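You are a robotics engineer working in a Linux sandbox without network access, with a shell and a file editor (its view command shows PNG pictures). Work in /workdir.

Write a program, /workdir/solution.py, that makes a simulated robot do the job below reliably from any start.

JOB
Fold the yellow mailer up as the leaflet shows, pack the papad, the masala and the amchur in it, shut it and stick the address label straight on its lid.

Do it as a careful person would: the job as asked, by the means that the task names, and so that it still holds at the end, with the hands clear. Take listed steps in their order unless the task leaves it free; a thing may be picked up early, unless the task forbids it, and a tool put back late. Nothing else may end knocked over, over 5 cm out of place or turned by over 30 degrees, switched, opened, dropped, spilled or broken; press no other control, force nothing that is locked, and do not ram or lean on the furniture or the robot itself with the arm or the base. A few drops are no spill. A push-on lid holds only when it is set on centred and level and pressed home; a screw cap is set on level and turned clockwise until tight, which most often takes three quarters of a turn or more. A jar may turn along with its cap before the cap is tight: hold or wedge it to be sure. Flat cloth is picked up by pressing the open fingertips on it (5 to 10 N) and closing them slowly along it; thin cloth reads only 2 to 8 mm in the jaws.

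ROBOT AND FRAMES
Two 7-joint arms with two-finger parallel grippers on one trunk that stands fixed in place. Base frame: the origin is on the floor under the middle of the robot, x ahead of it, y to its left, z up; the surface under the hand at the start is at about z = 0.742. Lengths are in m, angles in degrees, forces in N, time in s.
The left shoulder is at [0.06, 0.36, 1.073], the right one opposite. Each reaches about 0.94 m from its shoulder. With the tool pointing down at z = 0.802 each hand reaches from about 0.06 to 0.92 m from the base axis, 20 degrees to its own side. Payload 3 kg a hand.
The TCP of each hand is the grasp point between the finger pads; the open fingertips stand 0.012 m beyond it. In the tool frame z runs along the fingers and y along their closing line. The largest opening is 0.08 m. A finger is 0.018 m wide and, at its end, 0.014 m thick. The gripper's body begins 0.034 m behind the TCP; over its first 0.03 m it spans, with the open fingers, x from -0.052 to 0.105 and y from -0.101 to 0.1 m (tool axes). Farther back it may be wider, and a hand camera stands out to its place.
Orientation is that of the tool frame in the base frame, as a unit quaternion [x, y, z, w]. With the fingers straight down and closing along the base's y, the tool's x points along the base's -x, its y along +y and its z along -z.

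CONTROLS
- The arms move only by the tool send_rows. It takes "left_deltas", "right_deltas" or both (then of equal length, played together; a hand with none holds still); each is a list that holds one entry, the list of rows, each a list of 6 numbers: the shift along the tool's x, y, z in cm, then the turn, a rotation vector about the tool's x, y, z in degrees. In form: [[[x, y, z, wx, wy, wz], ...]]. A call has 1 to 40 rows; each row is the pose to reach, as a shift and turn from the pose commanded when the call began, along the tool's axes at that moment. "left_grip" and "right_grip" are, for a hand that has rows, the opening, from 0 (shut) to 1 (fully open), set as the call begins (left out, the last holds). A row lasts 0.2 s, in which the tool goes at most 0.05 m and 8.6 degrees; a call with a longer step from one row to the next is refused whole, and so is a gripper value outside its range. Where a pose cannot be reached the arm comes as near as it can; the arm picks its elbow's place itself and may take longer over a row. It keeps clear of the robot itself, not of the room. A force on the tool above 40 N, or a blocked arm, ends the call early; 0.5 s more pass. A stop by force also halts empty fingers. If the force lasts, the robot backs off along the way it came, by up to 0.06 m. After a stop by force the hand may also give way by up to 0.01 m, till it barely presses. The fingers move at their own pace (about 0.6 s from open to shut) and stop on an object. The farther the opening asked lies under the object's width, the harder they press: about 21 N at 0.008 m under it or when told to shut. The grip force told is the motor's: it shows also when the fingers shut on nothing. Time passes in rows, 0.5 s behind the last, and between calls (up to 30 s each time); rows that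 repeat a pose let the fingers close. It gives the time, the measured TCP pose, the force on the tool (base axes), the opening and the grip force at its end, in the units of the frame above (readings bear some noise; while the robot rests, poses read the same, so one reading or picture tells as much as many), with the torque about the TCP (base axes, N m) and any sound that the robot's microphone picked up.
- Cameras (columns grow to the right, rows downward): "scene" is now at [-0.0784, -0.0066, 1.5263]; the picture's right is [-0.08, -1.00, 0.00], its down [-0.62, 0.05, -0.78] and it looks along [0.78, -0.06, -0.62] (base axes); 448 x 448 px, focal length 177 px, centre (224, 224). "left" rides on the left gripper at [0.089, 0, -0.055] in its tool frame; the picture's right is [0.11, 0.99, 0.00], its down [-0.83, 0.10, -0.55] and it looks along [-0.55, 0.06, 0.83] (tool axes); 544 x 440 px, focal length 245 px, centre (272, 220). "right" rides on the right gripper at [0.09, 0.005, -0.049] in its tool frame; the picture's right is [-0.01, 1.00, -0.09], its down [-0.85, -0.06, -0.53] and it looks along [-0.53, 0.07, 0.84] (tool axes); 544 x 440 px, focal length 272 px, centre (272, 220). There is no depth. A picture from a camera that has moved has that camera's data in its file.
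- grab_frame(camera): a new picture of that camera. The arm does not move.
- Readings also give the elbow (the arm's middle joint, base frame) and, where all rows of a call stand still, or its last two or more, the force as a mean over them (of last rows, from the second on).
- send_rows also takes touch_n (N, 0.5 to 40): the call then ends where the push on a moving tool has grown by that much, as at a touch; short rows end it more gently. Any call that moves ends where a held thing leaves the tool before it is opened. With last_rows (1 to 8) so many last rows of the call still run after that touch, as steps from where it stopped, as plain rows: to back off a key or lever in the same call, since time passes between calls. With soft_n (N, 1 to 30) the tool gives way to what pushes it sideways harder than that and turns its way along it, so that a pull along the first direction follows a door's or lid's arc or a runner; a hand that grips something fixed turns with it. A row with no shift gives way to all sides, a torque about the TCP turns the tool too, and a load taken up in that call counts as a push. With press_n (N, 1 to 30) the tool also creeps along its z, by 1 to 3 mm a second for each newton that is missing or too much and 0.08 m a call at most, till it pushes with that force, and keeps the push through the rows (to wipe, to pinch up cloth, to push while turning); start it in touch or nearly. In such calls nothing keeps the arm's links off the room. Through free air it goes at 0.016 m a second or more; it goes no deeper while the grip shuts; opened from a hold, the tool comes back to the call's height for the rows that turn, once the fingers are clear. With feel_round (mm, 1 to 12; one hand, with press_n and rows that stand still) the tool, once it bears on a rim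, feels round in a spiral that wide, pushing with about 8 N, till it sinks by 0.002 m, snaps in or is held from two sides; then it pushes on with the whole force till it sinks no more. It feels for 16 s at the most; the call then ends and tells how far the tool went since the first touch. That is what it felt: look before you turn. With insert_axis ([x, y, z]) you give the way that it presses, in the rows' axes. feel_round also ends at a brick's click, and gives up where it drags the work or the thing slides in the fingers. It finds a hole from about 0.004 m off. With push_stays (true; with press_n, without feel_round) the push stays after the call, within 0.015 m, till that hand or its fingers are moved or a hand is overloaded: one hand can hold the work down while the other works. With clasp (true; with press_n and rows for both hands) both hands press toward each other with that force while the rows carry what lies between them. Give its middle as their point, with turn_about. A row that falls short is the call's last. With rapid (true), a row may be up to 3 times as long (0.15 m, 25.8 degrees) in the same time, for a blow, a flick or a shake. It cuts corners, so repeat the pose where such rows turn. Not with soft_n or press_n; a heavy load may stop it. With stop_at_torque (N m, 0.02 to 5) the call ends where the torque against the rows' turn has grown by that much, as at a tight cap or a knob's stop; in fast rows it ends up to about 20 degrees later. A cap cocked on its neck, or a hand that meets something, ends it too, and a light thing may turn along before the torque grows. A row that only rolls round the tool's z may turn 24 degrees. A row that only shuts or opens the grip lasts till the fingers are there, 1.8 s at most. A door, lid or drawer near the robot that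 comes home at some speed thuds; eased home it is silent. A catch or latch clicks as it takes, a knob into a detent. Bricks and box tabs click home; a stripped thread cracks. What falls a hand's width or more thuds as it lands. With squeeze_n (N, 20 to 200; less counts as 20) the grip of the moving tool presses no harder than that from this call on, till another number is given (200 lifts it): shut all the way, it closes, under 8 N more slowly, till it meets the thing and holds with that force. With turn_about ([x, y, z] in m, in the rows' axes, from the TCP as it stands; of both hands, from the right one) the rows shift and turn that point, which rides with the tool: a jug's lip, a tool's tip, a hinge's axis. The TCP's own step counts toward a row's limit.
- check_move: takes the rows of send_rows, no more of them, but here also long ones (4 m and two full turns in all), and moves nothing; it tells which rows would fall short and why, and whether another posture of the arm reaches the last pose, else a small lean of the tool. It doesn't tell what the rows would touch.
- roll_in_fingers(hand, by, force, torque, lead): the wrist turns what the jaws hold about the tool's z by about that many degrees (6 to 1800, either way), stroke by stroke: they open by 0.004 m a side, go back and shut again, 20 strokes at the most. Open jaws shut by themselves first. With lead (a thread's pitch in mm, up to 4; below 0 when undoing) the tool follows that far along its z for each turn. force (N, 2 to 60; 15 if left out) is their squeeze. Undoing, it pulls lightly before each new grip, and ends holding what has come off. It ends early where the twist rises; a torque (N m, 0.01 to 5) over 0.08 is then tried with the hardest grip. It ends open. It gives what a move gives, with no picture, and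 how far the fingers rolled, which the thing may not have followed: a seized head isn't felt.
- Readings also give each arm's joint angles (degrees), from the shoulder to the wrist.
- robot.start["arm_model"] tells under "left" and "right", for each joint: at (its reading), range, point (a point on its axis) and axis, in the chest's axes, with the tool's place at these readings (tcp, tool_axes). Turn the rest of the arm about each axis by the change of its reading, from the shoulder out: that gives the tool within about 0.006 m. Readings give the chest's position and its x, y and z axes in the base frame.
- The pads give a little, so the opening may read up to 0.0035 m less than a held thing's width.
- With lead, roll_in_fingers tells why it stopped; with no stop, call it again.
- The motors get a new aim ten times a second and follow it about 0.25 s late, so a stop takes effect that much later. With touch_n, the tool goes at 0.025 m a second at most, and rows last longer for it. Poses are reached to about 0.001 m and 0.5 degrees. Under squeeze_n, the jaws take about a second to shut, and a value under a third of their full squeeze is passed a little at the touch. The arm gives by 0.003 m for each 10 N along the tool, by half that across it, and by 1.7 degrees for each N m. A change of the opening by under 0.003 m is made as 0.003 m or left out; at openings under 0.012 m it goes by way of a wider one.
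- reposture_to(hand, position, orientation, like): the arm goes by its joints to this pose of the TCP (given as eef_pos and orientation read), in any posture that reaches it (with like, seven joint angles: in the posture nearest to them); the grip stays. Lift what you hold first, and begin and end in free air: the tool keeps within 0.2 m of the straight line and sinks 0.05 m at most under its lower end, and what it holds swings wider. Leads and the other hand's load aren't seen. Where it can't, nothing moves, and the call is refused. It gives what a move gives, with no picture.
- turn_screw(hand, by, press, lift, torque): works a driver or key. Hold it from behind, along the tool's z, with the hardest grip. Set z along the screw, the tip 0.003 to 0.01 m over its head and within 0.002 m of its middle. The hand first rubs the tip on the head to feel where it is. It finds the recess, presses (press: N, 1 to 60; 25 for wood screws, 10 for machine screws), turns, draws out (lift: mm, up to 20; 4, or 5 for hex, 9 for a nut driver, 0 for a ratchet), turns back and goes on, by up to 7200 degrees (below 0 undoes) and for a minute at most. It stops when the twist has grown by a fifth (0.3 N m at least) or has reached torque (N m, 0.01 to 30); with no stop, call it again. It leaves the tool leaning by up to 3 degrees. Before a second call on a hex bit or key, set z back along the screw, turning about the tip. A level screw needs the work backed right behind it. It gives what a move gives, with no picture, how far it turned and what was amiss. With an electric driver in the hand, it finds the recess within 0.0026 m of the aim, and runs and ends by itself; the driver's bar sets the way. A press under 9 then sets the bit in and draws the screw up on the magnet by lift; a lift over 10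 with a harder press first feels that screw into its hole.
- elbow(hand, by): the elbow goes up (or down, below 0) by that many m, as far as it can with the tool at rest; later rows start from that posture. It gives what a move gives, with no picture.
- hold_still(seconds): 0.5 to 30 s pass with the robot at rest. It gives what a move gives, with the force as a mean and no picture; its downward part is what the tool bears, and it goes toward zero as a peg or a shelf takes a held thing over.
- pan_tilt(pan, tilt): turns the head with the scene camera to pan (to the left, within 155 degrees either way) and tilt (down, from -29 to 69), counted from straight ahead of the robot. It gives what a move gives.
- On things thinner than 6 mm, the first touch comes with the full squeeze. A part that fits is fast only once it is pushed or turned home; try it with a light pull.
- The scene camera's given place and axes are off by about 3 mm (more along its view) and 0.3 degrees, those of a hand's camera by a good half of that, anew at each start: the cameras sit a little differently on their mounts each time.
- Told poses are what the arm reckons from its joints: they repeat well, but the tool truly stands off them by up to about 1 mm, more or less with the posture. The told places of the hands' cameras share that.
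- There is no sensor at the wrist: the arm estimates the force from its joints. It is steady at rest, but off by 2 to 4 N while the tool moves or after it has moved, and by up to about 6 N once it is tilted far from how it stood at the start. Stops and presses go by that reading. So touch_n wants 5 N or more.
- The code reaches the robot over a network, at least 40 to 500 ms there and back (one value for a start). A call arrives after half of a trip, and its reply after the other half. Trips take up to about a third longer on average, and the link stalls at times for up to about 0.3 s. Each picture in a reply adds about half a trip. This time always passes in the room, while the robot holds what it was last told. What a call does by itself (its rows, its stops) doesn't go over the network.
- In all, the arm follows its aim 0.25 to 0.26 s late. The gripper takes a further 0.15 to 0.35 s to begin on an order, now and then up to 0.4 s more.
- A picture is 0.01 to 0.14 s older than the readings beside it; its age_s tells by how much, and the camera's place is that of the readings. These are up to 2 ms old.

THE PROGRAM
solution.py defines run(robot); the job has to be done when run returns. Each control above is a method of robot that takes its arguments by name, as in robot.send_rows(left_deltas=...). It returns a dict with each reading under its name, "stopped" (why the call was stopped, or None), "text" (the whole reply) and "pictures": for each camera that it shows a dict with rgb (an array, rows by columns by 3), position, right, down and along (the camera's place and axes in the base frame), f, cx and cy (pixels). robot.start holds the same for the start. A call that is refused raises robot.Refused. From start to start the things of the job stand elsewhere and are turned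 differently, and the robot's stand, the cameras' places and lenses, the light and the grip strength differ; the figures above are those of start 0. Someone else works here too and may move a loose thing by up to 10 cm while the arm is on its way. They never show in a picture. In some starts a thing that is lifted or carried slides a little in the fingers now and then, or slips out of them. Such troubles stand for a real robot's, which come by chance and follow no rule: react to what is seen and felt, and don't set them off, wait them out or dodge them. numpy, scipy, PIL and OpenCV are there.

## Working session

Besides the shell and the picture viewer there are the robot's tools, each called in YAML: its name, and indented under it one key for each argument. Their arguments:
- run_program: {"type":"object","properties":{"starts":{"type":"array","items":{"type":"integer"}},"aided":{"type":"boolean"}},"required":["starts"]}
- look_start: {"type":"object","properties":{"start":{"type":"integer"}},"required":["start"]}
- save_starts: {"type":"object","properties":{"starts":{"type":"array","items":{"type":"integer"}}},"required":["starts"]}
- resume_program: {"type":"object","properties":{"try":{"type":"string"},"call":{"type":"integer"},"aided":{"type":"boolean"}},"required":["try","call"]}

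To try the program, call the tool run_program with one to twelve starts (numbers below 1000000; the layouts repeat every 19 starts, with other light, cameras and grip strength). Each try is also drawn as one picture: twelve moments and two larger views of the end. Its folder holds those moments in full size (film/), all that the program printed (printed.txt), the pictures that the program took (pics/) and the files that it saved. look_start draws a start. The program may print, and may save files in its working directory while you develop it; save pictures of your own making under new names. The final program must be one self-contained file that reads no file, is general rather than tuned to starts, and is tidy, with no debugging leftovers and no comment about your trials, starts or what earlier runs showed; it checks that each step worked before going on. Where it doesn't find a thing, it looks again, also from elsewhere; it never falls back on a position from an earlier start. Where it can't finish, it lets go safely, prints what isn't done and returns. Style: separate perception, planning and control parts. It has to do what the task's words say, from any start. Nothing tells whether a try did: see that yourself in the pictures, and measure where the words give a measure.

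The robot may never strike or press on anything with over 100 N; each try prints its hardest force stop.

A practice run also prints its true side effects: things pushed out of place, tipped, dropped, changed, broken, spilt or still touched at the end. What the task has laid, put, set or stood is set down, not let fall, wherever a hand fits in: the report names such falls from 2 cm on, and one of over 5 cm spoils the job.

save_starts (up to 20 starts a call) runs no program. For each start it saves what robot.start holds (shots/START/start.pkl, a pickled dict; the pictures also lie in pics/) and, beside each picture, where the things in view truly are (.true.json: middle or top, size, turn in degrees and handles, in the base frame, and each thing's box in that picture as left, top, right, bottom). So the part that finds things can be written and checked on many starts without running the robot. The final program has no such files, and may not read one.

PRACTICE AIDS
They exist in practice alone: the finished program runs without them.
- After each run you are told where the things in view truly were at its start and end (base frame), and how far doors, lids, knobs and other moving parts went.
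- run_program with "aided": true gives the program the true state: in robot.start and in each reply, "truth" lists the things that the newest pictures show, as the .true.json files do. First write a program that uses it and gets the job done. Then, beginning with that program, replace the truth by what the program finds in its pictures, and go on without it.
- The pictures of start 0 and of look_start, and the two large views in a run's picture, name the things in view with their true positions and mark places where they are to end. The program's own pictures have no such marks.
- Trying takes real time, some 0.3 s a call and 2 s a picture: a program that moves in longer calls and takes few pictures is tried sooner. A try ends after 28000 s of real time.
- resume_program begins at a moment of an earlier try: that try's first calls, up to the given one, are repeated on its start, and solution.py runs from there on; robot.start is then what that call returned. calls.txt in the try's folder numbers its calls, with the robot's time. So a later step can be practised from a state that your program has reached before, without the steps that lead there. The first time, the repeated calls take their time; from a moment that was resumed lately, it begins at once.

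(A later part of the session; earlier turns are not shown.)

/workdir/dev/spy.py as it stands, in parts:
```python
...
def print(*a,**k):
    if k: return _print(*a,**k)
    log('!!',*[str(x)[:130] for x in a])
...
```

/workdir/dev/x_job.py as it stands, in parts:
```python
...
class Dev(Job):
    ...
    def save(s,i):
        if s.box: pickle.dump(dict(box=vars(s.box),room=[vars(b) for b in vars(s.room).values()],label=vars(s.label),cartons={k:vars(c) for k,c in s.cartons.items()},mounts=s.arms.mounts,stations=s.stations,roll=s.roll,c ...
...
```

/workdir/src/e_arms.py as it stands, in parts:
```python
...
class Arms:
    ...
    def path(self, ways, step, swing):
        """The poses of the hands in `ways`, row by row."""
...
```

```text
truly, at the start (base frame, m): yellow mailer middle [0.46, 0.011, 0.733], turned -69.0 degrees; papad middle [0.34, 0.372, 0.741], turned -91.0 degrees; yellow mailer inside top [0.464, 0.012, 0.734], turned -69.0 degrees; masala middle [0.564, 0.322, 0.742], turned 120.0 degrees; amchur middle [0.515, 0.475, 0.742], turned -163.0 degrees; address label middle [0.7, -0.266, 0.807], turned -93.0 degrees; label feeder middle [0.746, -0.268, 0.769], turned -93.0 degrees; yellow mailer right back ear middle [0.575, -0.066, 0.733], turned to 0.0 degrees (shut 90.0, open 0.0); yellow mailer right inner wall middle [0.529, -0.166, 0.733], turned to -0.0 degrees (shut 90.0, open 0.0); yellow mailer right lid wing middle [0.647, -0.029, 0.733], turned to 0.0 degrees (shut 90.0, open 0.0); yellow mailer right wall top middle [0.517, -0.136, 0.733], turned to -0.0 degrees (shut 90.0, open 0.0); yellow mailer left inner wall middle [0.391, 0.188, 0.733], turned to -0.0 degrees (shut 90.0, open 0.0); yellow mailer right outer wall middle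 [0.505, -0.105, 0.733], turned to -0.0 degrees (shut 90.0, open 0.0); yellow mailer left lid wing middle [0.571, 0.167, 0.733], turned to 0.0 degrees (shut 90.0, open 0.0); yellow mailer left back ear middle [0.493, 0.145, 0.733], turned to 0.0 degrees (shut 90.0, open 0.0); yellow mailer left wall top middle [0.403, 0.158, 0.733], turned to -0.0 degrees (shut 90.0, open 0.0)
truly, at the end (base frame, m): address label middle [0.472, -0.082, 0.792], turned -75.0 degrees; yellow mailer left wall top middle [0.442, 0.028, 0.793], turned to 77.3 degrees (shut 90.0, open 0.0); yellow mailer right wall top middle [0.489, -0.149, 0.792], turned to 93.9 degrees (shut 90.0, open 0.0); yellow mailer left lid wing middle [0.445, 0.02, 0.769], turned to 90.5 degrees (shut 90.0, open 0.0); yellow mailer left outer wall middle [0.441, 0.031, 0.763], turned to 89.7 degrees (shut 90.0, open 0.0); yellow mailer left inner wall middle [0.443, 0.024, 0.765], turned to 101.9 degrees (shut 90.0, open 0.0); yellow mailer right lid wing middle [0.488, -0.14, 0.769], turned to 90.8 degrees (shut 90.0, open 0.0); yellow mailer right outer wall middle [0.489, -0.152, 0.763], turned to 89.6 degrees (shut 90.0, open 0.0); yellow mailer right inner wall middle [0.488, -0.145, 0.763], turned to 85.4 degrees (shut 90.0, open 0.0); yellow mailer lid middle [0.466, -0.06, 0.79], turned to 91.5 degrees (shut 90.0, open 0.0); yellow mailer front wall middle [0.416, -0.073, 0.762], turned to 89.3 degrees (shut 90.0, open 0.0); yellow mailer tuck flap middle [0.419, -0.073, 0.762], turned to 88.1 degrees (shut 90.0, open 0.0); yellow mailer back wall middle [0.514, -0.047, 0.763], turned to 91.1 degrees (shut 90.0, open 0.0); label feeder middle [0.745, -0.268, 0.769], turned -93.0 degrees
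truly, parts that move: yellow mailer right back ear turns from 90 (shut) to 0 (open) degrees: 0 at the start, -6.7 to 137.3 on the way, 89.4 at the end; yellow mailer right inner wall turns from 90 (shut) to 0 (open) degrees: -0 at the start, -0 to 109.4 on the way, 85.4 at the end; yellow mailer right lid wing turns from 90 (shut) to 0 (open) degrees: 0 at the start, 0 to 153.2 on the way, 90.8 at the end; yellow mailer right wall top turns from 90 (shut) to 0 (open) degrees: -0 at the start, -0.2 to 95.1 on the way, 93.9 at the end; yellow mailer left inner wall turns from 90 (shut) to 0 (open) degrees: -0 at the start, -0 to 131.1 on the way, 101.9 at the end; yellow mailer right outer wall turns from 90 (shut) to 0 (open) degrees: -0 at the start, -1.5 to 90.4 on the way, 89.6 at the end; yellow mailer left lid wing turns from 90 (shut) to 0 (open) degrees: 0 at the start, -0.1 to 152.8 on the way, 90.5 at the end; yellow mailer left back ear turns from 90 (shut) to 0 (open) degrees: 0 at the start, -6.7 to 134.9 on the way, 89.5 at the end
While trying to fold up the front wall: the front wall did not lift
The mailer is folded, packed, shut and labelled.

start 178: the program ran to its end; ended at 1056 s after 562 calls; force stops 0; side effects: none; picture: runs/110_start178/film.png
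truly, at the start (base frame, m): yellow mailer middle [0.618, -0.074, 0.737], turned -139.0 degrees; papad middle [0.834, 0.245, 0.745], turned -178.0 degrees; yellow mailer inside top [0.621, -0.077, 0.738], turned -139.0 degrees; masala middle [0.527, 0.329, 0.745], turned -19.0 degrees; amchur middle [0.623, 0.155, 0.745], turned -63.0 degrees; address label middle [0.81, -0.421, 0.811], turned -82.0 degrees; yellow mailer right wall top middle [0.507, -0.171, 0.737], turned to 0.0 degrees (shut 90.0, open 0.0); yellow mailer right outer wall middle [0.533, -0.149, 0.737], turned to -0.0 degrees (shut 90.0, open 0.0); yellow mailer right inner wall middle [0.482, -0.193, 0.737], turned to 0.0 degrees (shut 90.0, open 0.0); yellow mailer right front ear middle [0.483, -0.077, 0.737], turned to -0.0 degrees (shut 90.0, open 0.0); yellow mailer right back ear middle [0.597, -0.207, 0.737], turned to 0.0 degrees (shut 90.0, open 0.0); yellow mailer front wall middle [0.56, -0.008, 0.737], turned to -0.0 degrees (shut 90.0, open 0.0); yellow mailer back wall middle [0.676, -0.14, 0.737], turned to 0.0 degrees (shut 90.0, open 0.0); yellow mailer left front ear middle [0.639, 0.059, 0.737], turned to -0.0 degrees (shut 90.0, open 0.0); yellow mailer right lid wing middle [0.662, -0.267, 0.737], turned to -0.0 degrees (shut 90.0, open 0.0); yellow mailer lid middle [0.733, -0.204, 0.737], turned to 0.0 degrees (shut 90.0, open 0.0)
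truly, at the end (base frame, m): address label middle [0.543, -0.11, 0.798], turned -77.0 degrees; yellow mailer right wall top middle [0.557, -0.167, 0.799], turned to 80.9 degrees (shut 90.0, open 0.0); yellow mailer left wall top middle [0.52, -0.013, 0.799], turned to 88.0 degrees (shut 90.0, open 0.0); yellow mailer right lid wing middle [0.555, -0.157, 0.774], turned to 93.9 degrees (shut 90.0, open 0.0); yellow mailer right outer wall middle [0.557, -0.17, 0.768], turned to 89.6 degrees (shut 90.0, open 0.0); yellow mailer right inner wall middle [0.556, -0.163, 0.77], turned to 98.4 degrees (shut 90.0, open 0.0); yellow mailer left lid wing middle [0.523, -0.022, 0.774], turned to 93.0 degrees (shut 90.0, open 0.0); yellow mailer left outer wall middle [0.519, -0.01, 0.768], turned to 89.6 degrees (shut 90.0, open 0.0); yellow mailer left inner wall middle [0.521, -0.017, 0.769], turned to 91.3 degrees (shut 90.0, open 0.0); yellow mailer lid middle [0.539, -0.09, 0.796], turned to 91.5 degrees (shut 90.0, open 0.0); yellow mailer front wall middle [0.483, -0.103, 0.767], turned to 89.4 degrees (shut 90.0, open 0.0); yellow mailer back wall middle [0.593, -0.077, 0.768], turned to 90.9 degrees (shut 90.0, open 0.0); label feeder middle [0.855, -0.414, 0.773], turned -82.0 degrees
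truly, parts that move: yellow mailer right wall top turns from 90 (shut) to 0 (open) degrees: 0 at the start, -0.2 to 99.2 on the way, 80.9 at the end; yellow mailer right outer wall turns from 90 (shut) to 0 (open) degrees: -0 at the start, -0.5 to 90.4 on the way, 89.6 at the end; yellow mailer right inner wall turns from 90 (shut) to 0 (open) degrees: 0 at the start, 0 to 103.5 on the way, 98.4 at the end; yellow mailer right front ear turns from 90 (shut) to 0 (open) degrees: -0 at the start, -13 to 139 on the way, 89.5 at the end; yellow mailer right back ear turns from 90 (shut) to 0 (open) degrees: 0 at the start, -5.3 to 137.5 on the way, 89.5 at the end; yellow mailer front wall turns from 90 (shut) to 0 (open) degrees: -0 at the start, -0 to 141.1 on the way, 89.4 at the end; yellow mailer back wall turns from 90 (shut) to 0 (open) degrees: 0 at the start, 0 to 91.2 on the way, 90.9 at the end; yellow mailer left front ear turns from 90 (shut) to 0 (open) degrees: -0 at the start, -13 to 139.1 on the way, 89.5 at the end
The mailer is folded, packed, shut and labelled.

start 179: the program ran to its end; ended at 990 s after 554 calls; force stops 0; side effects: none; picture: runs/110_start179/film.png
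truly, at the start (base frame, m): yellow mailer middle [0.551, 0.026, 0.733], turned -74.0 degrees; papad middle [0.637, 0.236, 0.741], turned -68.0 degrees; yellow mailer inside top [0.555, 0.027, 0.735], turned -74.0 degrees; masala middle [0.648, 0.404, 0.742], turned 126.0 degrees; amchur middle [0.548, 0.358, 0.742], turned -1.0 degrees; address label middle [0.659, -0.322, 0.807], turned -44.0 degrees; yellow mailer right inner wall middle [0.599, -0.138, 0.733], turned to -0.0 degrees (shut 90.0, open 0.0); yellow mailer right wall top middle [0.591, -0.109, 0.733], turned to -0.0 degrees (shut 90.0, open 0.0); yellow mailer right outer wall middle [0.582, -0.08, 0.733], turned to -0.0 degrees (shut 90.0, open 0.0); label feeder middle [0.691, -0.289, 0.769], turned -44.0 degrees; yellow mailer right front ear middle [0.503, -0.095, 0.733], turned to -0.0 degrees (shut 90.0, open 0.0); yellow mailer right back ear middle [0.657, -0.049, 0.733], turned to 0.0 degrees (shut 90.0, open 0.0); yellow mailer right lid wing middle [0.732, -0.015, 0.733], turned to 0.0 degrees (shut 90.0, open 0.0); yellow mailer front wall middle [0.473, 0.003, 0.733], turned to 0.0 degrees (shut 90.0, open 0.0); yellow mailer back wall middle [0.629, 0.049, 0.733], turned to -0.0 degrees (shut 90.0, open 0.0); yellow mailer left inner wall middle [0.502, 0.19, 0.733], turned to -0.0 degrees (shut 90.0, open 0.0)
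truly, at the end (base frame, m): address label middle [0.514, 0.091, 0.788], turned -88.0 degrees; yellow mailer left wall top middle [0.51, 0.188, 0.789], turned to 80.9 degrees (shut 90.0, open 0.0); yellow mailer right wall top middle [0.517, 0.03, 0.788], turned to 94.3 degrees (shut 90.0, open 0.0); yellow mailer left outer wall middle [0.51, 0.191, 0.761], turned to 89.6 degrees (shut 90.0, open 0.0); yellow mailer left lid wing middle [0.512, 0.179, 0.766], turned to 91.7 degrees (shut 90.0, open 0.0); yellow mailer right outer wall middle [0.517, 0.027, 0.761], turned to 89.5 degrees (shut 90.0, open 0.0); yellow mailer right lid wing middle [0.518, 0.039, 0.766], turned to 92.3 degrees (shut 90.0, open 0.0); yellow mailer left inner wall middle [0.51, 0.184, 0.763], turned to 98.3 degrees (shut 90.0, open 0.0); yellow mailer right inner wall middle [0.517, 0.034, 0.761], turned to 84.9 degrees (shut 90.0, open 0.0); yellow mailer lid middle [0.514, 0.109, 0.786], turned to 91.5 degrees (shut 90.0, open 0.0); yellow mailer front wall middle [0.46, 0.107, 0.761], turned to 89.4 degrees (shut 90.0, open 0.0); yellow mailer tuck flap middle [0.463, 0.107, 0.76], turned to 88.0 degrees (shut 90.0, open 0.0); yellow mailer back wall middle [0.567, 0.111, 0.761], turned to 91.0 degrees (shut 90.0, open 0.0); label feeder middle [0.691, -0.289, 0.769], turned -44.0 degrees
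truly, parts that move: yellow mailer right inner wall turns from 90 (shut) to 0 (open) degrees: -0 at the start, -0 to 109.5 on the way, 84.9 at the end; yellow mailer right wall top turns from 90 (shut) to 0 (open) degrees: -0 at the start, -0.1 to 99.2 on the way, 94.3 at the end; yellow mailer right outer wall turns from 90 (shut) to 0 (open) degrees: -0 at the start, -1.3 to 90.5 on the way, 89.5 at the end; yellow mailer right front ear turns from 90 (shut) to 0 (open) degrees: -0 at the start, -9.5 to 136.9 on the way, 89.5 at the end; yellow mailer right back ear turns from 90 (shut) to 0 (open) degrees: 0 at the start, -5.8 to 137.1 on the way, 89.5 at the end; yellow mailer right lid wing turns from 90 (shut) to 0 (open) degrees: 0 at the start, 0 to 155.8 on the way, 92.3 at the end; yellow mailer front wall turns from 90 (shut) to 0 (open) degrees: 0 at the start, 0 to 139.2 on the way, 89.4 at the end; yellow mailer back wall turns from 90 (shut) to 0 (open) degrees: -0 at the start, -0 to 91.4 on the way, 91 at the end
The mailer is folded, packed, shut and labelled.

start 180: the program ran to its end; ended at 1313 s after 610 calls; force stops 0; side effects: none; picture: runs/110_start180/film.png
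truly, at the start (base frame, m): yellow mailer middle [0.451, -0.283, 0.737], turned -119.0 degrees; papad middle [0.514, 0.102, 0.744], turned 157.0 degrees; yellow mailer inside top [0.455, -0.285, 0.738], turned -119.0 degrees; masala middle [0.525, -0.001, 0.745], turned -111.0 degrees; amchur middle [0.764, -0.08, 0.746], turned 90.0 degrees; address label middle [0.633, -0.643, 0.811], turned -130.0 degrees; yellow mailer right back ear middle [0.474, -0.414, 0.737], turned to 0.0 degrees (shut 90.0, open 0.0); yellow mailer right outer wall middle [0.397, -0.383, 0.737], turned to -0.0 degrees (shut 90.0, open 0.0); yellow mailer right wall top middle [0.381, -0.412, 0.737], turned to -0.0 degrees (shut 90.0, open 0.0); yellow mailer right inner wall middle [0.365, -0.44, 0.737], turned to -0.0 degrees (shut 90.0, open 0.0); yellow mailer back wall middle [0.525, -0.323, 0.737], turned to -0.0 degrees (shut 90.0, open 0.0); yellow mailer right lid wing middle [0.553, -0.446, 0.737], turned to 0.0 degrees (shut 90.0, open 0.0); yellow mailer left inner wall middle [0.538, -0.125, 0.737], turned to -0.0 degrees (shut 90.0, open 0.0); yellow mailer right front ear middle [0.329, -0.335, 0.737], turned to -0.0 degrees (shut 90.0, open 0.0); yellow mailer left wall top middle [0.522, -0.154, 0.737], turned to -0.0 degrees (shut 90.0, open 0.0); yellow mailer left front ear middle [0.429, -0.152, 0.737], turned to -0.0 degrees (shut 90.0, open 0.0)
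truly, at the end (base frame, m): address label middle [0.541, -0.182, 0.796], turned -90.0 degrees; yellow mailer right wall top middle [0.54, -0.243, 0.797], turned to 93.5 degrees (shut 90.0, open 0.0); yellow mailer left wall top middle [0.536, -0.081, 0.797], turned to 84.3 degrees (shut 90.0, open 0.0); yellow mailer right lid wing middle [0.54, -0.234, 0.773], turned to 92.4 degrees (shut 90.0, open 0.0); yellow mailer right outer wall middle [0.54, -0.246, 0.767], turned to 89.6 degrees (shut 90.0, open 0.0); yellow mailer right inner wall middle [0.539, -0.239, 0.767], turned to 85.8 degrees (shut 90.0, open 0.0); yellow mailer left lid wing middle [0.537, -0.09, 0.773], turned to 91.6 degrees (shut 90.0, open 0.0); yellow mailer left outer wall middle [0.536, -0.078, 0.767], turned to 89.6 degrees (shut 90.0, open 0.0); yellow mailer left inner wall middle [0.536, -0.085, 0.768], turned to 94.9 degrees (shut 90.0, open 0.0); yellow mailer lid middle [0.538, -0.162, 0.794], turned to 91.5 degrees (shut 90.0, open 0.0); yellow mailer front wall middle [0.483, -0.163, 0.767], turned to 89.4 degrees (shut 90.0, open 0.0); yellow mailer back wall middle [0.591, -0.161, 0.767], turned to 91.0 degrees (shut 90.0, open 0.0); mailer leaflet middle [0.86, -0.393, 0.868], turned -103.0 degrees; label feeder middle [0.668, -0.672, 0.773], turned -130.0 degrees
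truly, parts that move: yellow mailer right back ear turns from 90 (shut) to 0 (open) degrees: 0 at the start, -5.8 to 137.7 on the way, 89.5 at the end; yellow mailer right outer wall turns from 90 (shut) to 0 (open) degrees: -0 at the start, -1.1 to 90.4 on the way, 89.6 at the end; yellow mailer right wall top turns from 90 (shut) to 0 (open) degrees: -0 at the start, -0.2 to 94.9 on the way, 93.5 at the end; yellow mailer right inner wall turns from 90 (shut) to 0 (open) degrees: -0 at the start, -0 to 110.7 on the way, 85.8 at the end; yellow mailer back wall turns from 90 (shut) to 0 (open) degrees: -0 at the start, -0 to 91.3 on the way, 91 at the end; yellow mailer right lid wing turns from 90 (shut) to 0 (open) degrees: 0 at the start, 0 to 155.6 on the way, 92.4 at the end; yellow mailer left inner wall turns from 90 (shut) to 0 (open) degrees: -0 at the start, -0 to 130.9 on the way, 94.9 at the end; yellow mailer right front ear turns from 90 (shut) to 0 (open) degrees: -0 at the start, -12.9 to 139.7 on the way, 89.5 at the end
While trying to put the amchur aside: the amchur is no longer there
The mailer is folded, packed, shut and labelled.
```

```bash
cd /workdir && cat dev/ends.py dev/packed.py; python3 dev/ends.py 110 && cp tmp/a.png tmp/ends110.png; python3 dev/packed.py 110 && cp tmp/a.png tmp/packed110.png
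```

```text
import sys,glob,os
from PIL import Image,ImageDraw
ds=sorted(glob.glob(f'/workdir/runs/{sys.argv[1]}_start*'),key=lambda d:int(d.split('start')[-1]))
im=Image.new('RGB',(408*4,330*((len(ds)+3)//4)))
for i,d in enumerate(ds):
    f=sorted(glob.glob(d+'/pics/*_right.png'),key=lambda f:int(os.path.basename(f).split('_')[0]))[-1]
    p=Image.open(f).convert('RGB').crop((136,60,440,306)).resize((408,330),Image.LANCZOS)
    ImageDraw.Draw(p).text((4,4),d.split('start')[-1],fill=(0,255,0))
    im.paste(p,(408*(i%4),330*(i//4)))
im.save('/workdir/tmp/a.png')
import sys,glob,os
from PIL import Image,ImageDraw
ds=sorted(glob.glob(f'/workdir/runs/{sys.argv[1]}_start*'),key=lambda d:int(d.split('start')[-1]))
back=int(sys.argv[2]) if len(sys.argv)>2 else 12
im=Image.new('RGB',(408*4,330*((len(ds)+3)//4)))
for i,d in enumerate(ds):
    f=sorted(glob.glob(d+'/pics/*_left.png'),key=lambda f:int(os.path.basename(f).split('_')[0]))[-back]
    p=Image.open(f).convert('RGB').crop((102,90,442,365)).resize((408,330),Image.LANCZOS)
    ImageDraw.Draw(p).text((4,4),d.split('start')[-1]+' '+os.path.basename(f),fill=(0,255,0))
    im.paste(p,(408*(i%4),330*(i//4)))
im.save('/workdir/tmp/a.png')
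```

View /workdir/tmp/ends110.png

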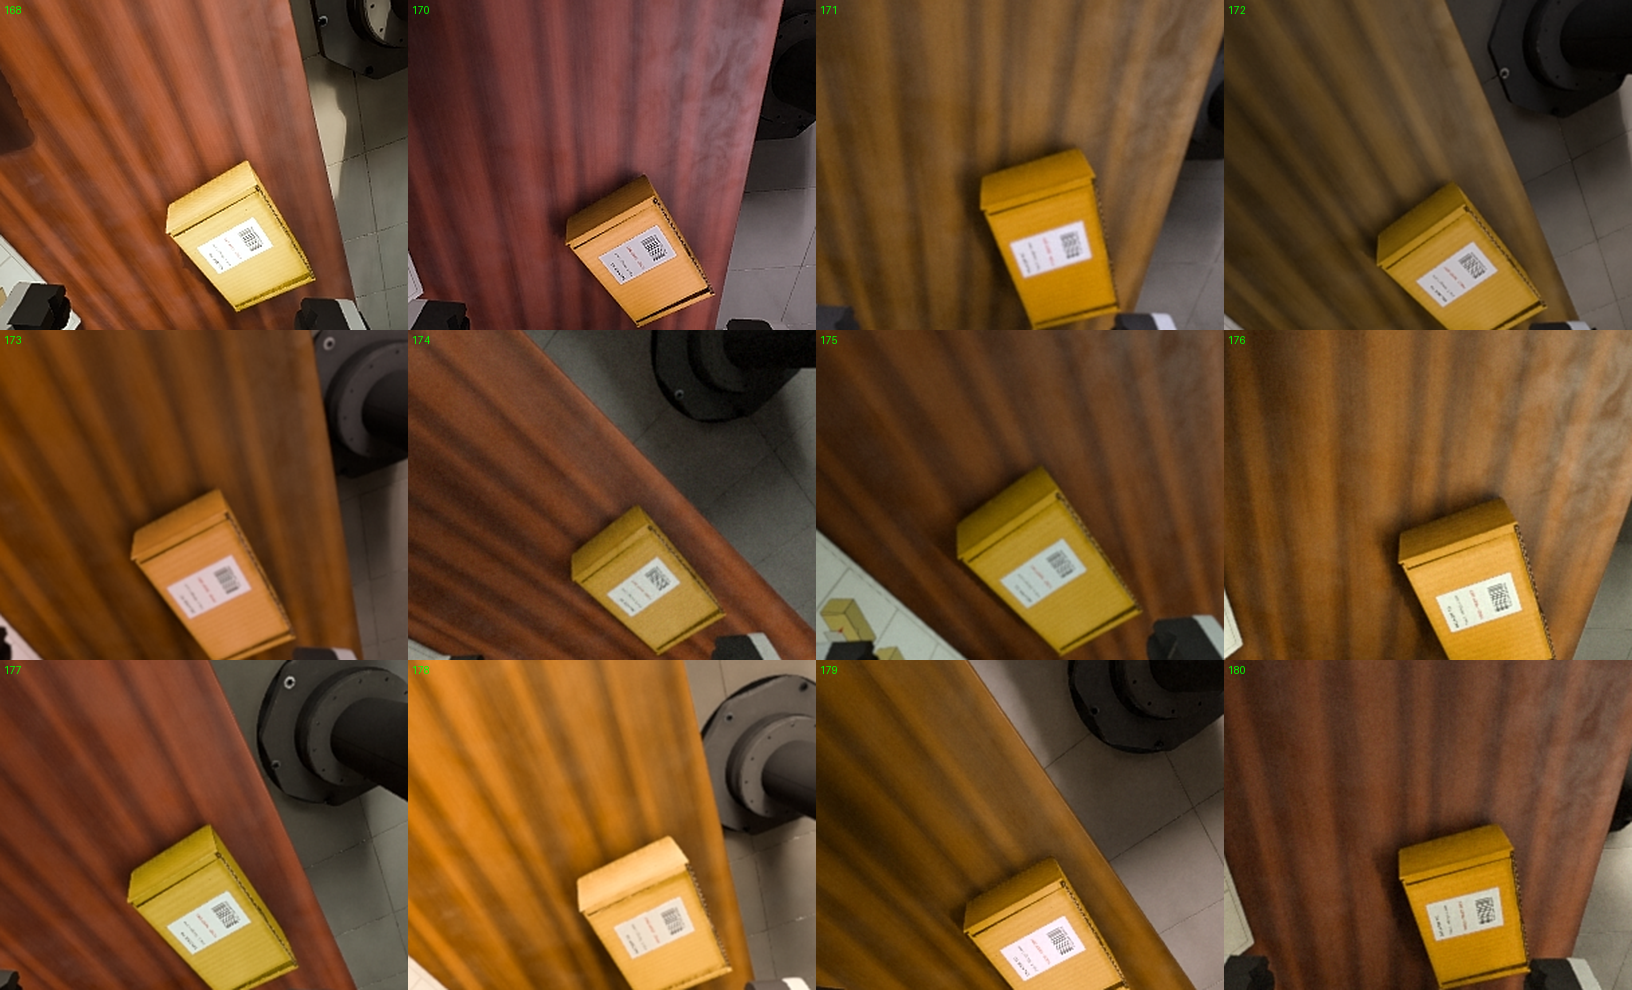

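View /workdir/tmp/packed110.png

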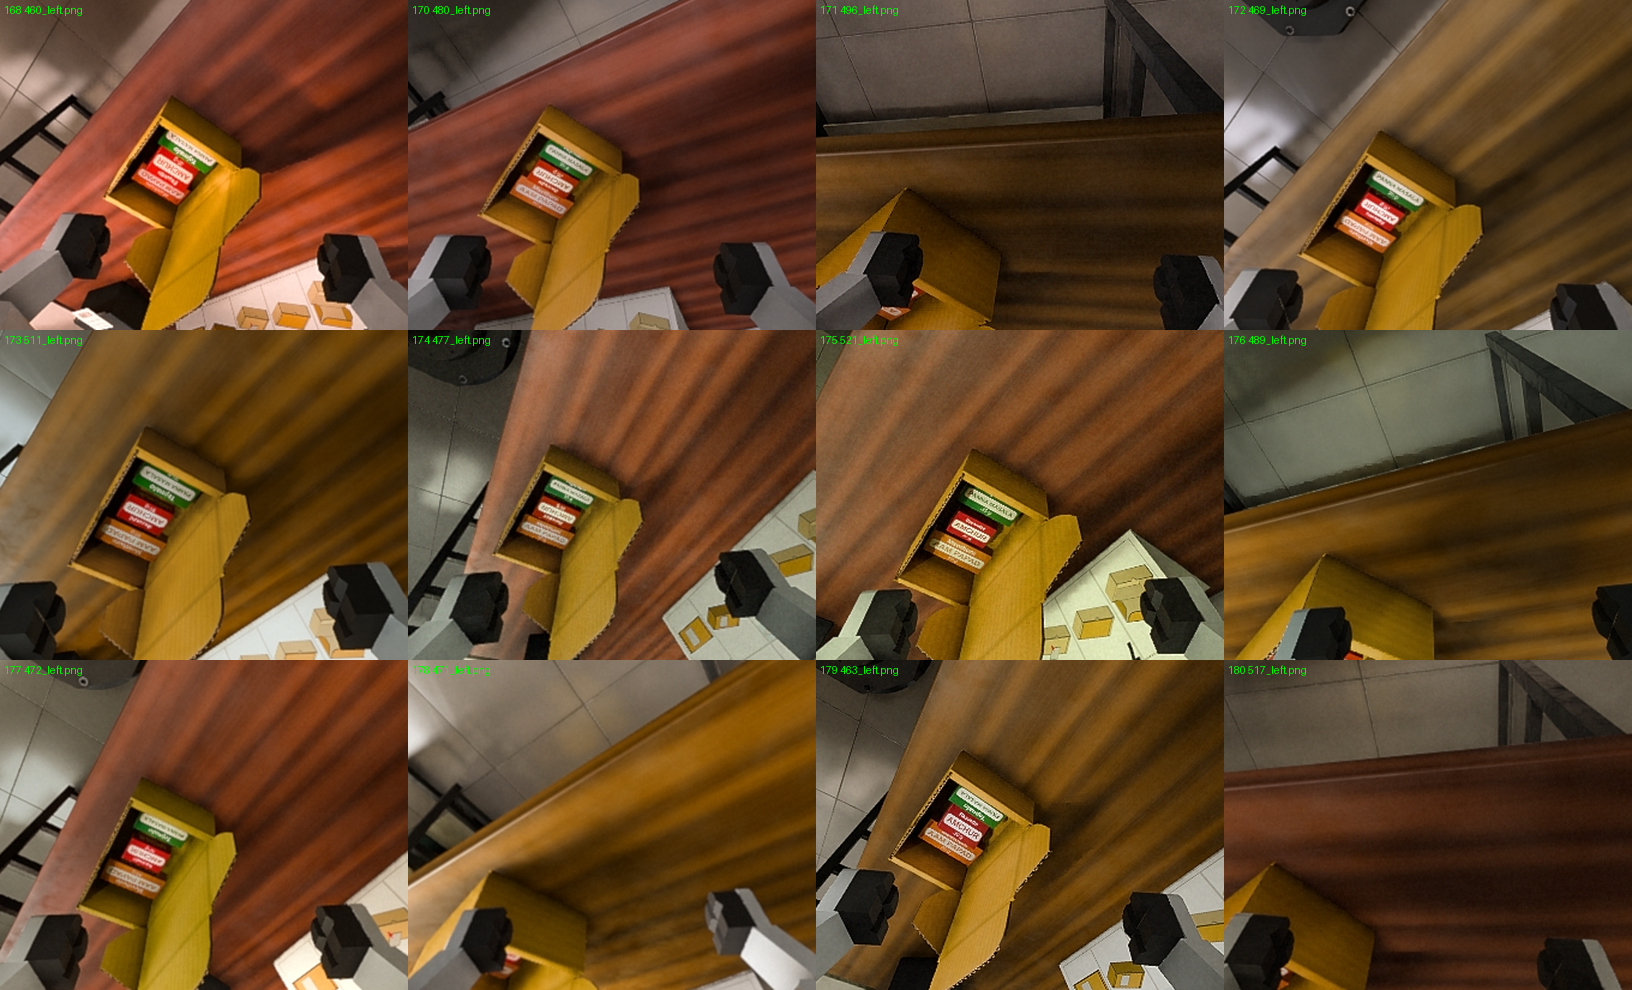

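```bash
cd /workdir && python3 - <<'EOF'
import glob,os,math
from PIL import Image,ImageDraw
im=Image.new('RGB',(408*4,330))
for i,n in enumerate((171,176,178,180)):
    d=f'runs/110_start{n}'
    f=sorted(glob.glob(d+'/pics/*_left.png'),key=lambda f:int(os.path.basename(f).split('_')[0]))[-13]
    p=Image.open(f).convert('RGB').crop((102,90,442,365)).resize((408,330),Image.LANCZOS)
    ImageDraw.Draw(p).text((4,4),str(n),fill=(0,255,0)); im.paste(p,(408*i,0))
im.save('tmp/a.png')
E={168:(-79,(.574,.153),(.604,-.008)),170:(-73,(.532,.05),(.58,-.108)),171:(-80,(.584,-.019),(.615,-.206)),172:(-78,(.513,.118),(.549,-.055)),173:(-75,(.523,.048),(.572,-.136)),174:(-84,(.508,.139),(.528,-.037)),175:(-70,(.546,.192),(.612,.009)),176:(-78,(.52,.08),(.562,-.111)),177:(-75,(.441,.031),(.489,-.152)),178:(-77,(.519,-.01),(.557,-.17)),179:(-88,(.51,.191),(.517,.027)),180:(-90,(.536,-.078),(.54,-.246))}
print({k:round(y-math.degrees(math.atan2(r[1]-l[1],r[0]-l[0])),1) for k,(y,l,r) in E.items()})
EOF
ls runs/110_start173
```

```text
{168: 0.4, 170: 0.1, 171: 0.6, 172: 0.2, 173: 0.1, 174: -0.5, 175: 0.2, 176: -0.4, 177: 0.3, 178: -0.4, 179: -0.4, 180: -1.4}
calls.txt
film
film.png
pics
printed.txt
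solution.py
```

View /workdir/tmp/a.png

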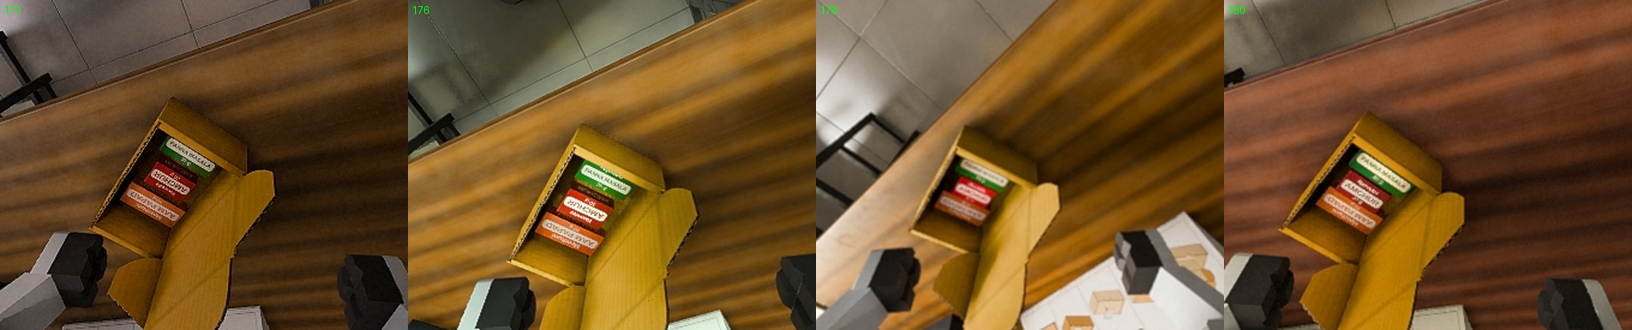

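```bash
cd /workdir && cmp solution.py tmp/solution_110.py && sed -n 1,45p solution.py && grep -n -i "open(\|pickle\|truth\|debug\|TODO\|trial\|start [0-9]\|imwrite\|\.save" solution.py; grep -n "print(" solution.py; awk 'length>135' solution.py | wc -l
```

```text
"""Folds a roll-end mailer, packs three cartons in it, shuts it and sticks the address label on.

The file has four parts: geometry, perception, planning and control.
Lengths are in metres, angles in degrees, forces in newtons.
"""
import contextlib
import copy
import itertools
import math
import re
from dataclasses import dataclass, field, replace
from functools import partial

import cv2
import numpy as np
from scipy.spatial import KDTree
from scipy.spatial.distance import cdist
from scipy.spatial.transform import Rotation

# ======================================================================================
# Geometry
# ======================================================================================

HANDS = ('left', 'right')
CAMERAS = HANDS + ('scene',)
OTHER = {'left': 'right', 'right': 'left'}
SIGN = {'left': -1, 'right': 1}     # the side of the mailer (its u axis) on which a hand works
TIP = 0.0127                        # from the TCP to the end of the fingers
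FINGER = 0.014                      # thickness of a finger
JAWS = 0.08                         # widest opening
CARD = 0.003                        # thickness of the mailer's card
RIM = 0.0066                        # width of the strip on top of a double wall
UP = np.array([0., 0., 1.])
DOWN = np.diag([-1., 1., -1.])
SQUARE = np.array([[-1, -1], [1, -1], [1, 1], [-1, 1]]) / 2


def unit(v):
    v = np.asarray(v, float)
    return v / np.maximum(np.linalg.norm(v, axis=-1, keepdims=True), 1e-12)


def cs(angle):
    return math.cos(math.radians(angle)), math.sin(math.radians(angle))

2273:                print(f'While trying to {title}: {error}')
2313:        print('The mailer is folded, packed, shut and labelled.')
2318:        print('Not done:', '; '.join(title for title, *_ in steps))
0
```

run_program:
  starts: [181,182,183,184,185,186,245,189,200,264]

```text
start 181: the program ran to its end; ended at 1051 s after 556 calls; force stops 0; side effects: none; picture: runs/111_start181/film.png
truly, at the start (base frame, m): yellow mailer middle [0.453, -0.186, 0.732], turned -55.0 degrees; papad middle [0.606, 0.092, 0.739], turned 74.0 degrees; yellow mailer inside top [0.457, -0.184, 0.734], turned -55.0 degrees; masala middle [0.515, 0.133, 0.741], turned -119.0 degrees; amchur middle [0.669, 0.17, 0.741], turned 61.0 degrees; address label middle [0.511, -0.513, 0.806], turned -91.0 degrees; yellow mailer left lid wing middle [0.536, -0.011, 0.732], turned to 0.0 degrees (shut 90.0, open 0.0); yellow mailer left back ear middle [0.461, -0.052, 0.732], turned to 0.0 degrees (shut 90.0, open 0.0); yellow mailer left inner wall middle [0.349, -0.038, 0.732], turned to -0.0 degrees (shut 90.0, open 0.0); yellow mailer left wall top middle [0.367, -0.065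, 0.732], turned to -0.0 degrees (shut 90.0, open 0.0); yellow mailer right front ear middle [0.446, -0.32, 0.732], turned to -0.0 degrees (shut 90.0, open 0.0); yellow mailer left outer wall middle [0.387, -0.092, 0.732], turned to -0.0 degrees (shut 90.0, open 0.0); yellow mailer lid middle [0.591, -0.089, 0.732], turned to -0.0 degrees (shut 90.0, open 0.0); yellow mailer front wall middle [0.384, -0.235, 0.732], turned to 0.0 degrees (shut 90.0, open 0.0); yellow mailer right outer wall middle [0.52, -0.281, 0.732], turned to -0.0 degrees (shut 90.0, open 0.0); yellow mailer tuck flap middle [0.656, -0.043, 0.732], turned to -0.0 degrees (shut 90.0, open 0.0)
truly, at the end (base frame, m): address label middle [0.494, -0.085, 0.792], turned -82.0 degrees; yellow mailer right wall top middle [0.501, -0.146, 0.794], turned to 80.8 degrees (shut 90.0, open 0.0); yellow mailer left wall top middle [0.476, 0.016, 0.793], turned to 85.5 degrees (shut 90.0, open 0.0); yellow mailer right lid wing middle [0.5, -0.136, 0.768], turned to 92.8 degrees (shut 90.0, open 0.0); yellow mailer right outer wall middle [0.501, -0.149, 0.763], turned to 89.6 degrees (shut 90.0, open 0.0); yellow mailer right inner wall middle [0.5, -0.142, 0.765], turned to 98.4 degrees (shut 90.0, open 0.0); yellow mailer left lid wing middle [0.479, 0.008, 0.768], turned to 91.0 degrees (shut 90.0, open 0.0); yellow mailer left outer wall middle [0.476, 0.02, 0.763], turned to 89.6 degrees (shut 90.0, open 0.0); yellow mailer left inner wall middle [0.477, 0.012, 0.764], turned to 93.8 degrees (shut 90.0, open 0.0); yellow mailer lid middle [0.489, -0.065, 0.791], turned to 91.5 degrees (shut 90.0, open 0.0); yellow mailer front wall middle [0.434, -0.073, 0.762], turned to 89.4 degrees (shut 90.0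, open 0.0); yellow mailer tuck flap middle [0.437, -0.072, 0.762], turned to 88.1 degrees (shut 90.0, open 0.0); yellow mailer back wall middle [0.542, -0.057, 0.763], turned to 91.0 degrees (shut 90.0, open 0.0); label feeder middle [0.556, -0.514, 0.768], turned -91.0 degrees; mailer leaflet middle [0.846, -0.23, 0.864], turned -102.0 degrees
truly, parts that move: yellow mailer left lid wing turns from 90 (shut) to 0 (open) degrees: 0 at the start, -1.4 to 155.8 on the way, 91 at the end; yellow mailer left back ear turns from 90 (shut) to 0 (open) degrees: 0 at the start, -6.4 to 136.5 on the way, 89.5 at the end; yellow mailer left inner wall turns from 90 (shut) to 0 (open) degrees: -0 at the start, -0 to 130.9 on the way, 93.8 at the end; yellow mailer left wall top turns from 90 (shut) to 0 (open) degrees: -0 at the start, -0.1 to 85.7 on the way, 85.5 at the end; yellow mailer right front ear turns from 90 (shut) to 0 (open) degrees: -0 at the start, -13.4 to 139.8 on the way, 89.5 at the end; yellow mailer left outer wall turns from 90 (shut) to 0 (open) degrees: -0 at the start, -0 to 90.5 on the way, 89.6 at the end; yellow mailer lid turns from 90 (shut) to 0 (open) degrees: -0 at the start, -0 to 91.5 on the way, 91.5 at the end; yellow mailer front wall turns from 90 (shut) to 0 (open) degrees: 0 at the start, 0 to 141.2 on the way, 89.4 at the end
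The mailer is folded, packed, shut and labelled.

start 182: the program ran to its end; ended at 1140 s after 633 calls; force stops 1, the hardest at 40 N; side effects: none; picture: runs/111_start182/film.png
truly, at the start (base frame, m): yellow mailer middle [0.6, -0.261, 0.74], turned 27.0 degrees; papad middle [0.69, 0.031, 0.748], turned 87.0 degrees; yellow mailer inside top [0.599, -0.257, 0.741], turned 27.0 degrees; masala middle [0.817, 0.105, 0.749], turned -166.0 degrees; amchur middle [0.78, -0.087, 0.748], turned 135.0 degrees; address label middle [0.629, -0.625, 0.814], turned -101.0 degrees; yellow mailer tuck flap middle [0.494, -0.05, 0.74], turned to -0.0 degrees (shut 90.0, open 0.0); yellow mailer lid middle [0.528, -0.118, 0.74], turned to -0.0 degrees (shut 90.0, open 0.0); yellow mailer right lid wing middle [0.614, -0.074, 0.74], turned to 0.0 degrees (shut 90.0, open 0.0); yellow mailer left front ear middle [0.541, -0.381, 0.74], turned to -0.0 degrees (shut 90.0, open 0.0); yellow mailer left inner wall middle [0.442, -0.341, 0.74], turned to -0.0 degrees (shut 90.0, open 0.0); yellow mailer left wall top middle [0.47, -0.327, 0.74], turned to -0.0 degrees (shut 90.0, open 0.0); yellow mailer left outer wall middle [0.497, -0.313, 0.74], turned to -0.0 degrees (shut 90.0, open 0.0); yellow mailer left lid wing middle [0.442, -0.161, 0.74], turned to 0.0 degrees (shut 90.0, open 0.0); yellow mailer back wall middle [0.564, -0.189, 0.74], turned to -0.0 degrees (shut 90.0, open 0.0); yellow mailer left back ear middle [0.469, -0.238, 0.74], turned to 0.0 degrees (shut 90.0, open 0.0)
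truly, at the end (base frame, m): address label middle [0.593, -0.08, 0.795], turned -83.0 degrees; yellow mailer right wall top middle [0.597, -0.143, 0.796], turned to 82.3 degrees (shut 90.0, open 0.0); yellow mailer left wall top middle [0.578, 0.024, 0.796], turned to 78.6 degrees (shut 90.0, open 0.0); yellow mailer right lid wing middle [0.598, -0.134, 0.773], turned to 92.0 degrees (shut 90.0, open 0.0); yellow mailer right outer wall middle [0.598, -0.147, 0.768], turned to 89.5 degrees (shut 90.0, open 0.0); yellow mailer right inner wall middle [0.597, -0.14, 0.769], turned to 96.9 degrees (shut 90.0, open 0.0); yellow mailer left lid wing middle [0.581, 0.015, 0.773], turned to 91.9 degrees (shut 90.0, open 0.0); yellow mailer left outer wall middle [0.578, 0.027, 0.768], turned to 89.6 degrees (shut 90.0, open 0.0); yellow mailer left inner wall middle [0.579, 0.02, 0.77], turned to 100.5 degrees (shut 90.0, open 0.0); yellow mailer lid middle [0.588, -0.06, 0.793], turned to 91.5 degrees (shut 90.0, open 0.0); yellow mailer front wall middle [0.535, -0.066, 0.767], turned to 89.4 degrees (shut 90.0, open 0.0); yellow mailer tuck flap middle [0.538, -0.065, 0.767], turned to 88.0 degrees (shut 90.0, open 0.0); yellow mailer back wall middle [0.64, -0.054, 0.768], turned to 90.9 degrees (shut 90.0, open 0.0); mailer leaflet middle [0.933, -0.303, 0.871], turned -99.0 degrees
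truly, parts that move: yellow mailer tuck flap turns from 90 (shut) to 0 (open) degrees: -0 at the start, -0 to 128.2 on the way, 88 at the end; yellow mailer lid turns from 90 (shut) to 0 (open) degrees: -0 at the start, -0 to 91.5 on the way, 91.5 at the end; yellow mailer right lid wing turns from 90 (shut) to 0 (open) degrees: 0 at the start, 0 to 155.5 on the way, 92 at the end; yellow mailer left front ear turns from 90 (shut) to 0 (open) degrees: -0 at the start, -10.1 to 137.8 on the way, 89.5 at the end; yellow mailer left inner wall turns from 90 (shut) to 0 (open) degrees: -0 at the start, -0 to 132.1 on the way, 100.5 at the end; yellow mailer left wall top turns from 90 (shut) to 0 (open) degrees: -0 at the start, -0.1 to 80.1 on the way, 78.6 at the end; yellow mailer left outer wall turns from 90 (shut) to 0 (open) degrees: -0 at the start, -0 to 90.6 on the way, 89.6 at the end; yellow mailer left lid wing turns from 90 (shut) to 0 (open) degrees: 0 at the start, -1.3 to 154.5 on the way, 91.9 at the end
While trying to pack the amchur: the amchur is no longer there
The mailer is folded, packed, shut and labelled.

start 183: the program ran to its end; ended at 971 s after 532 calls; force stops 1, the hardest at 41 N; side effects: none; picture: runs/111_start183/film.png
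truly, at the start (base frame, m): yellow mailer middle [0.499, 0.002, 0.74], turned -89.0 degrees; papad middle [0.478, 0.264, 0.748], turned 58.0 degrees; yellow mailer inside top [0.503, 0.002, 0.742], turned -89.0 degrees; masala middle [0.614, 0.383, 0.749], turned -118.0 degrees; amchur middle [0.48, 0.421, 0.749], turned 93.0 degrees; address label middle [0.695, -0.302, 0.814], turned -103.0 degrees; yellow mailer right back ear middle [0.579, -0.11, 0.74], turned to 0.0 degrees (shut 90.0, open 0.0); yellow mailer right lid wing middle [0.657, -0.097, 0.74], turned to 0.0 degrees (shut 90.0, open 0.0); yellow mailer right wall top middle [0.503, -0.15, 0.74], turned to -0.0 degrees (shut 90.0, open 0.0); yellow mailer right inner wall middle [0.504, -0.179, 0.74], turned to 0.0 degrees (shut 90.0, open 0.0); yellow mailer right outer wall middle [0.503, -0.12, 0.74], turned to -0.0 degrees (shut 90.0, open 0.0); yellow mailer back wall middle [0.578, 0.004, 0.74], turned to -0.0 degrees (shut 90.0, open 0.0); label feeder middle [0.739, -0.311, 0.776], turned -103.0 degrees; yellow mailer lid middle [0.654, 0.006, 0.74], turned to -0.0 degrees (shut 90.0, open 0.0); yellow mailer right front ear middle [0.426, -0.114, 0.74], turned to -0.0 degrees (shut 90.0, open 0.0); yellow mailer tuck flap middle [0.727, 0.008, 0.74], turned to -0.0 degrees (shut 90.0, open 0.0)
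truly, at the end (base frame, m): address label middle [0.48, -0.059, 0.793], turned -83.0 degrees; yellow mailer right wall top middle [0.488, -0.128, 0.794], turned to 83.1 degrees (shut 90.0, open 0.0); yellow mailer left wall top middle [0.468, 0.055, 0.794], turned to 82.5 degrees (shut 90.0, open 0.0); yellow mailer right lid wing middle [0.488, -0.12, 0.772], turned to 90.3 degrees (shut 90.0, open 0.0); yellow mailer left lid wing middle [0.47, 0.046, 0.772], turned to 90.7 degrees (shut 90.0, open 0.0); yellow mailer right outer wall middle [0.488, -0.131, 0.767], turned to 89.5 degrees (shut 90.0, open 0.0); yellow mailer left outer wall middle [0.467, 0.058, 0.767], turned to 89.5 degrees (shut 90.0, open 0.0); yellow mailer right inner wall middle [0.488, -0.124, 0.769], turned to 96.1 degrees (shut 90.0, open 0.0); yellow mailer left inner wall middle [0.468, 0.051, 0.769], turned to 96.6 degrees (shut 90.0, open 0.0); yellow mailer lid middle [0.478, -0.037, 0.792], turned to 91.5 degrees (shut 90.0, open 0.0); yellow mailer front wall middle [0.427, -0.042, 0.767], turned to 89.4 degrees (shut 90.0, open 0.0); yellow mailer tuck flap middle [0.429, -0.042, 0.766], turned to 88.0 degrees (shut 90.0, open 0.0); yellow mailer back wall middle [0.528, -0.031, 0.767], turned to 91.1 degrees (shut 90.0, open 0.0); label feeder middle [0.739, -0.311, 0.776], turned -103.0 degrees
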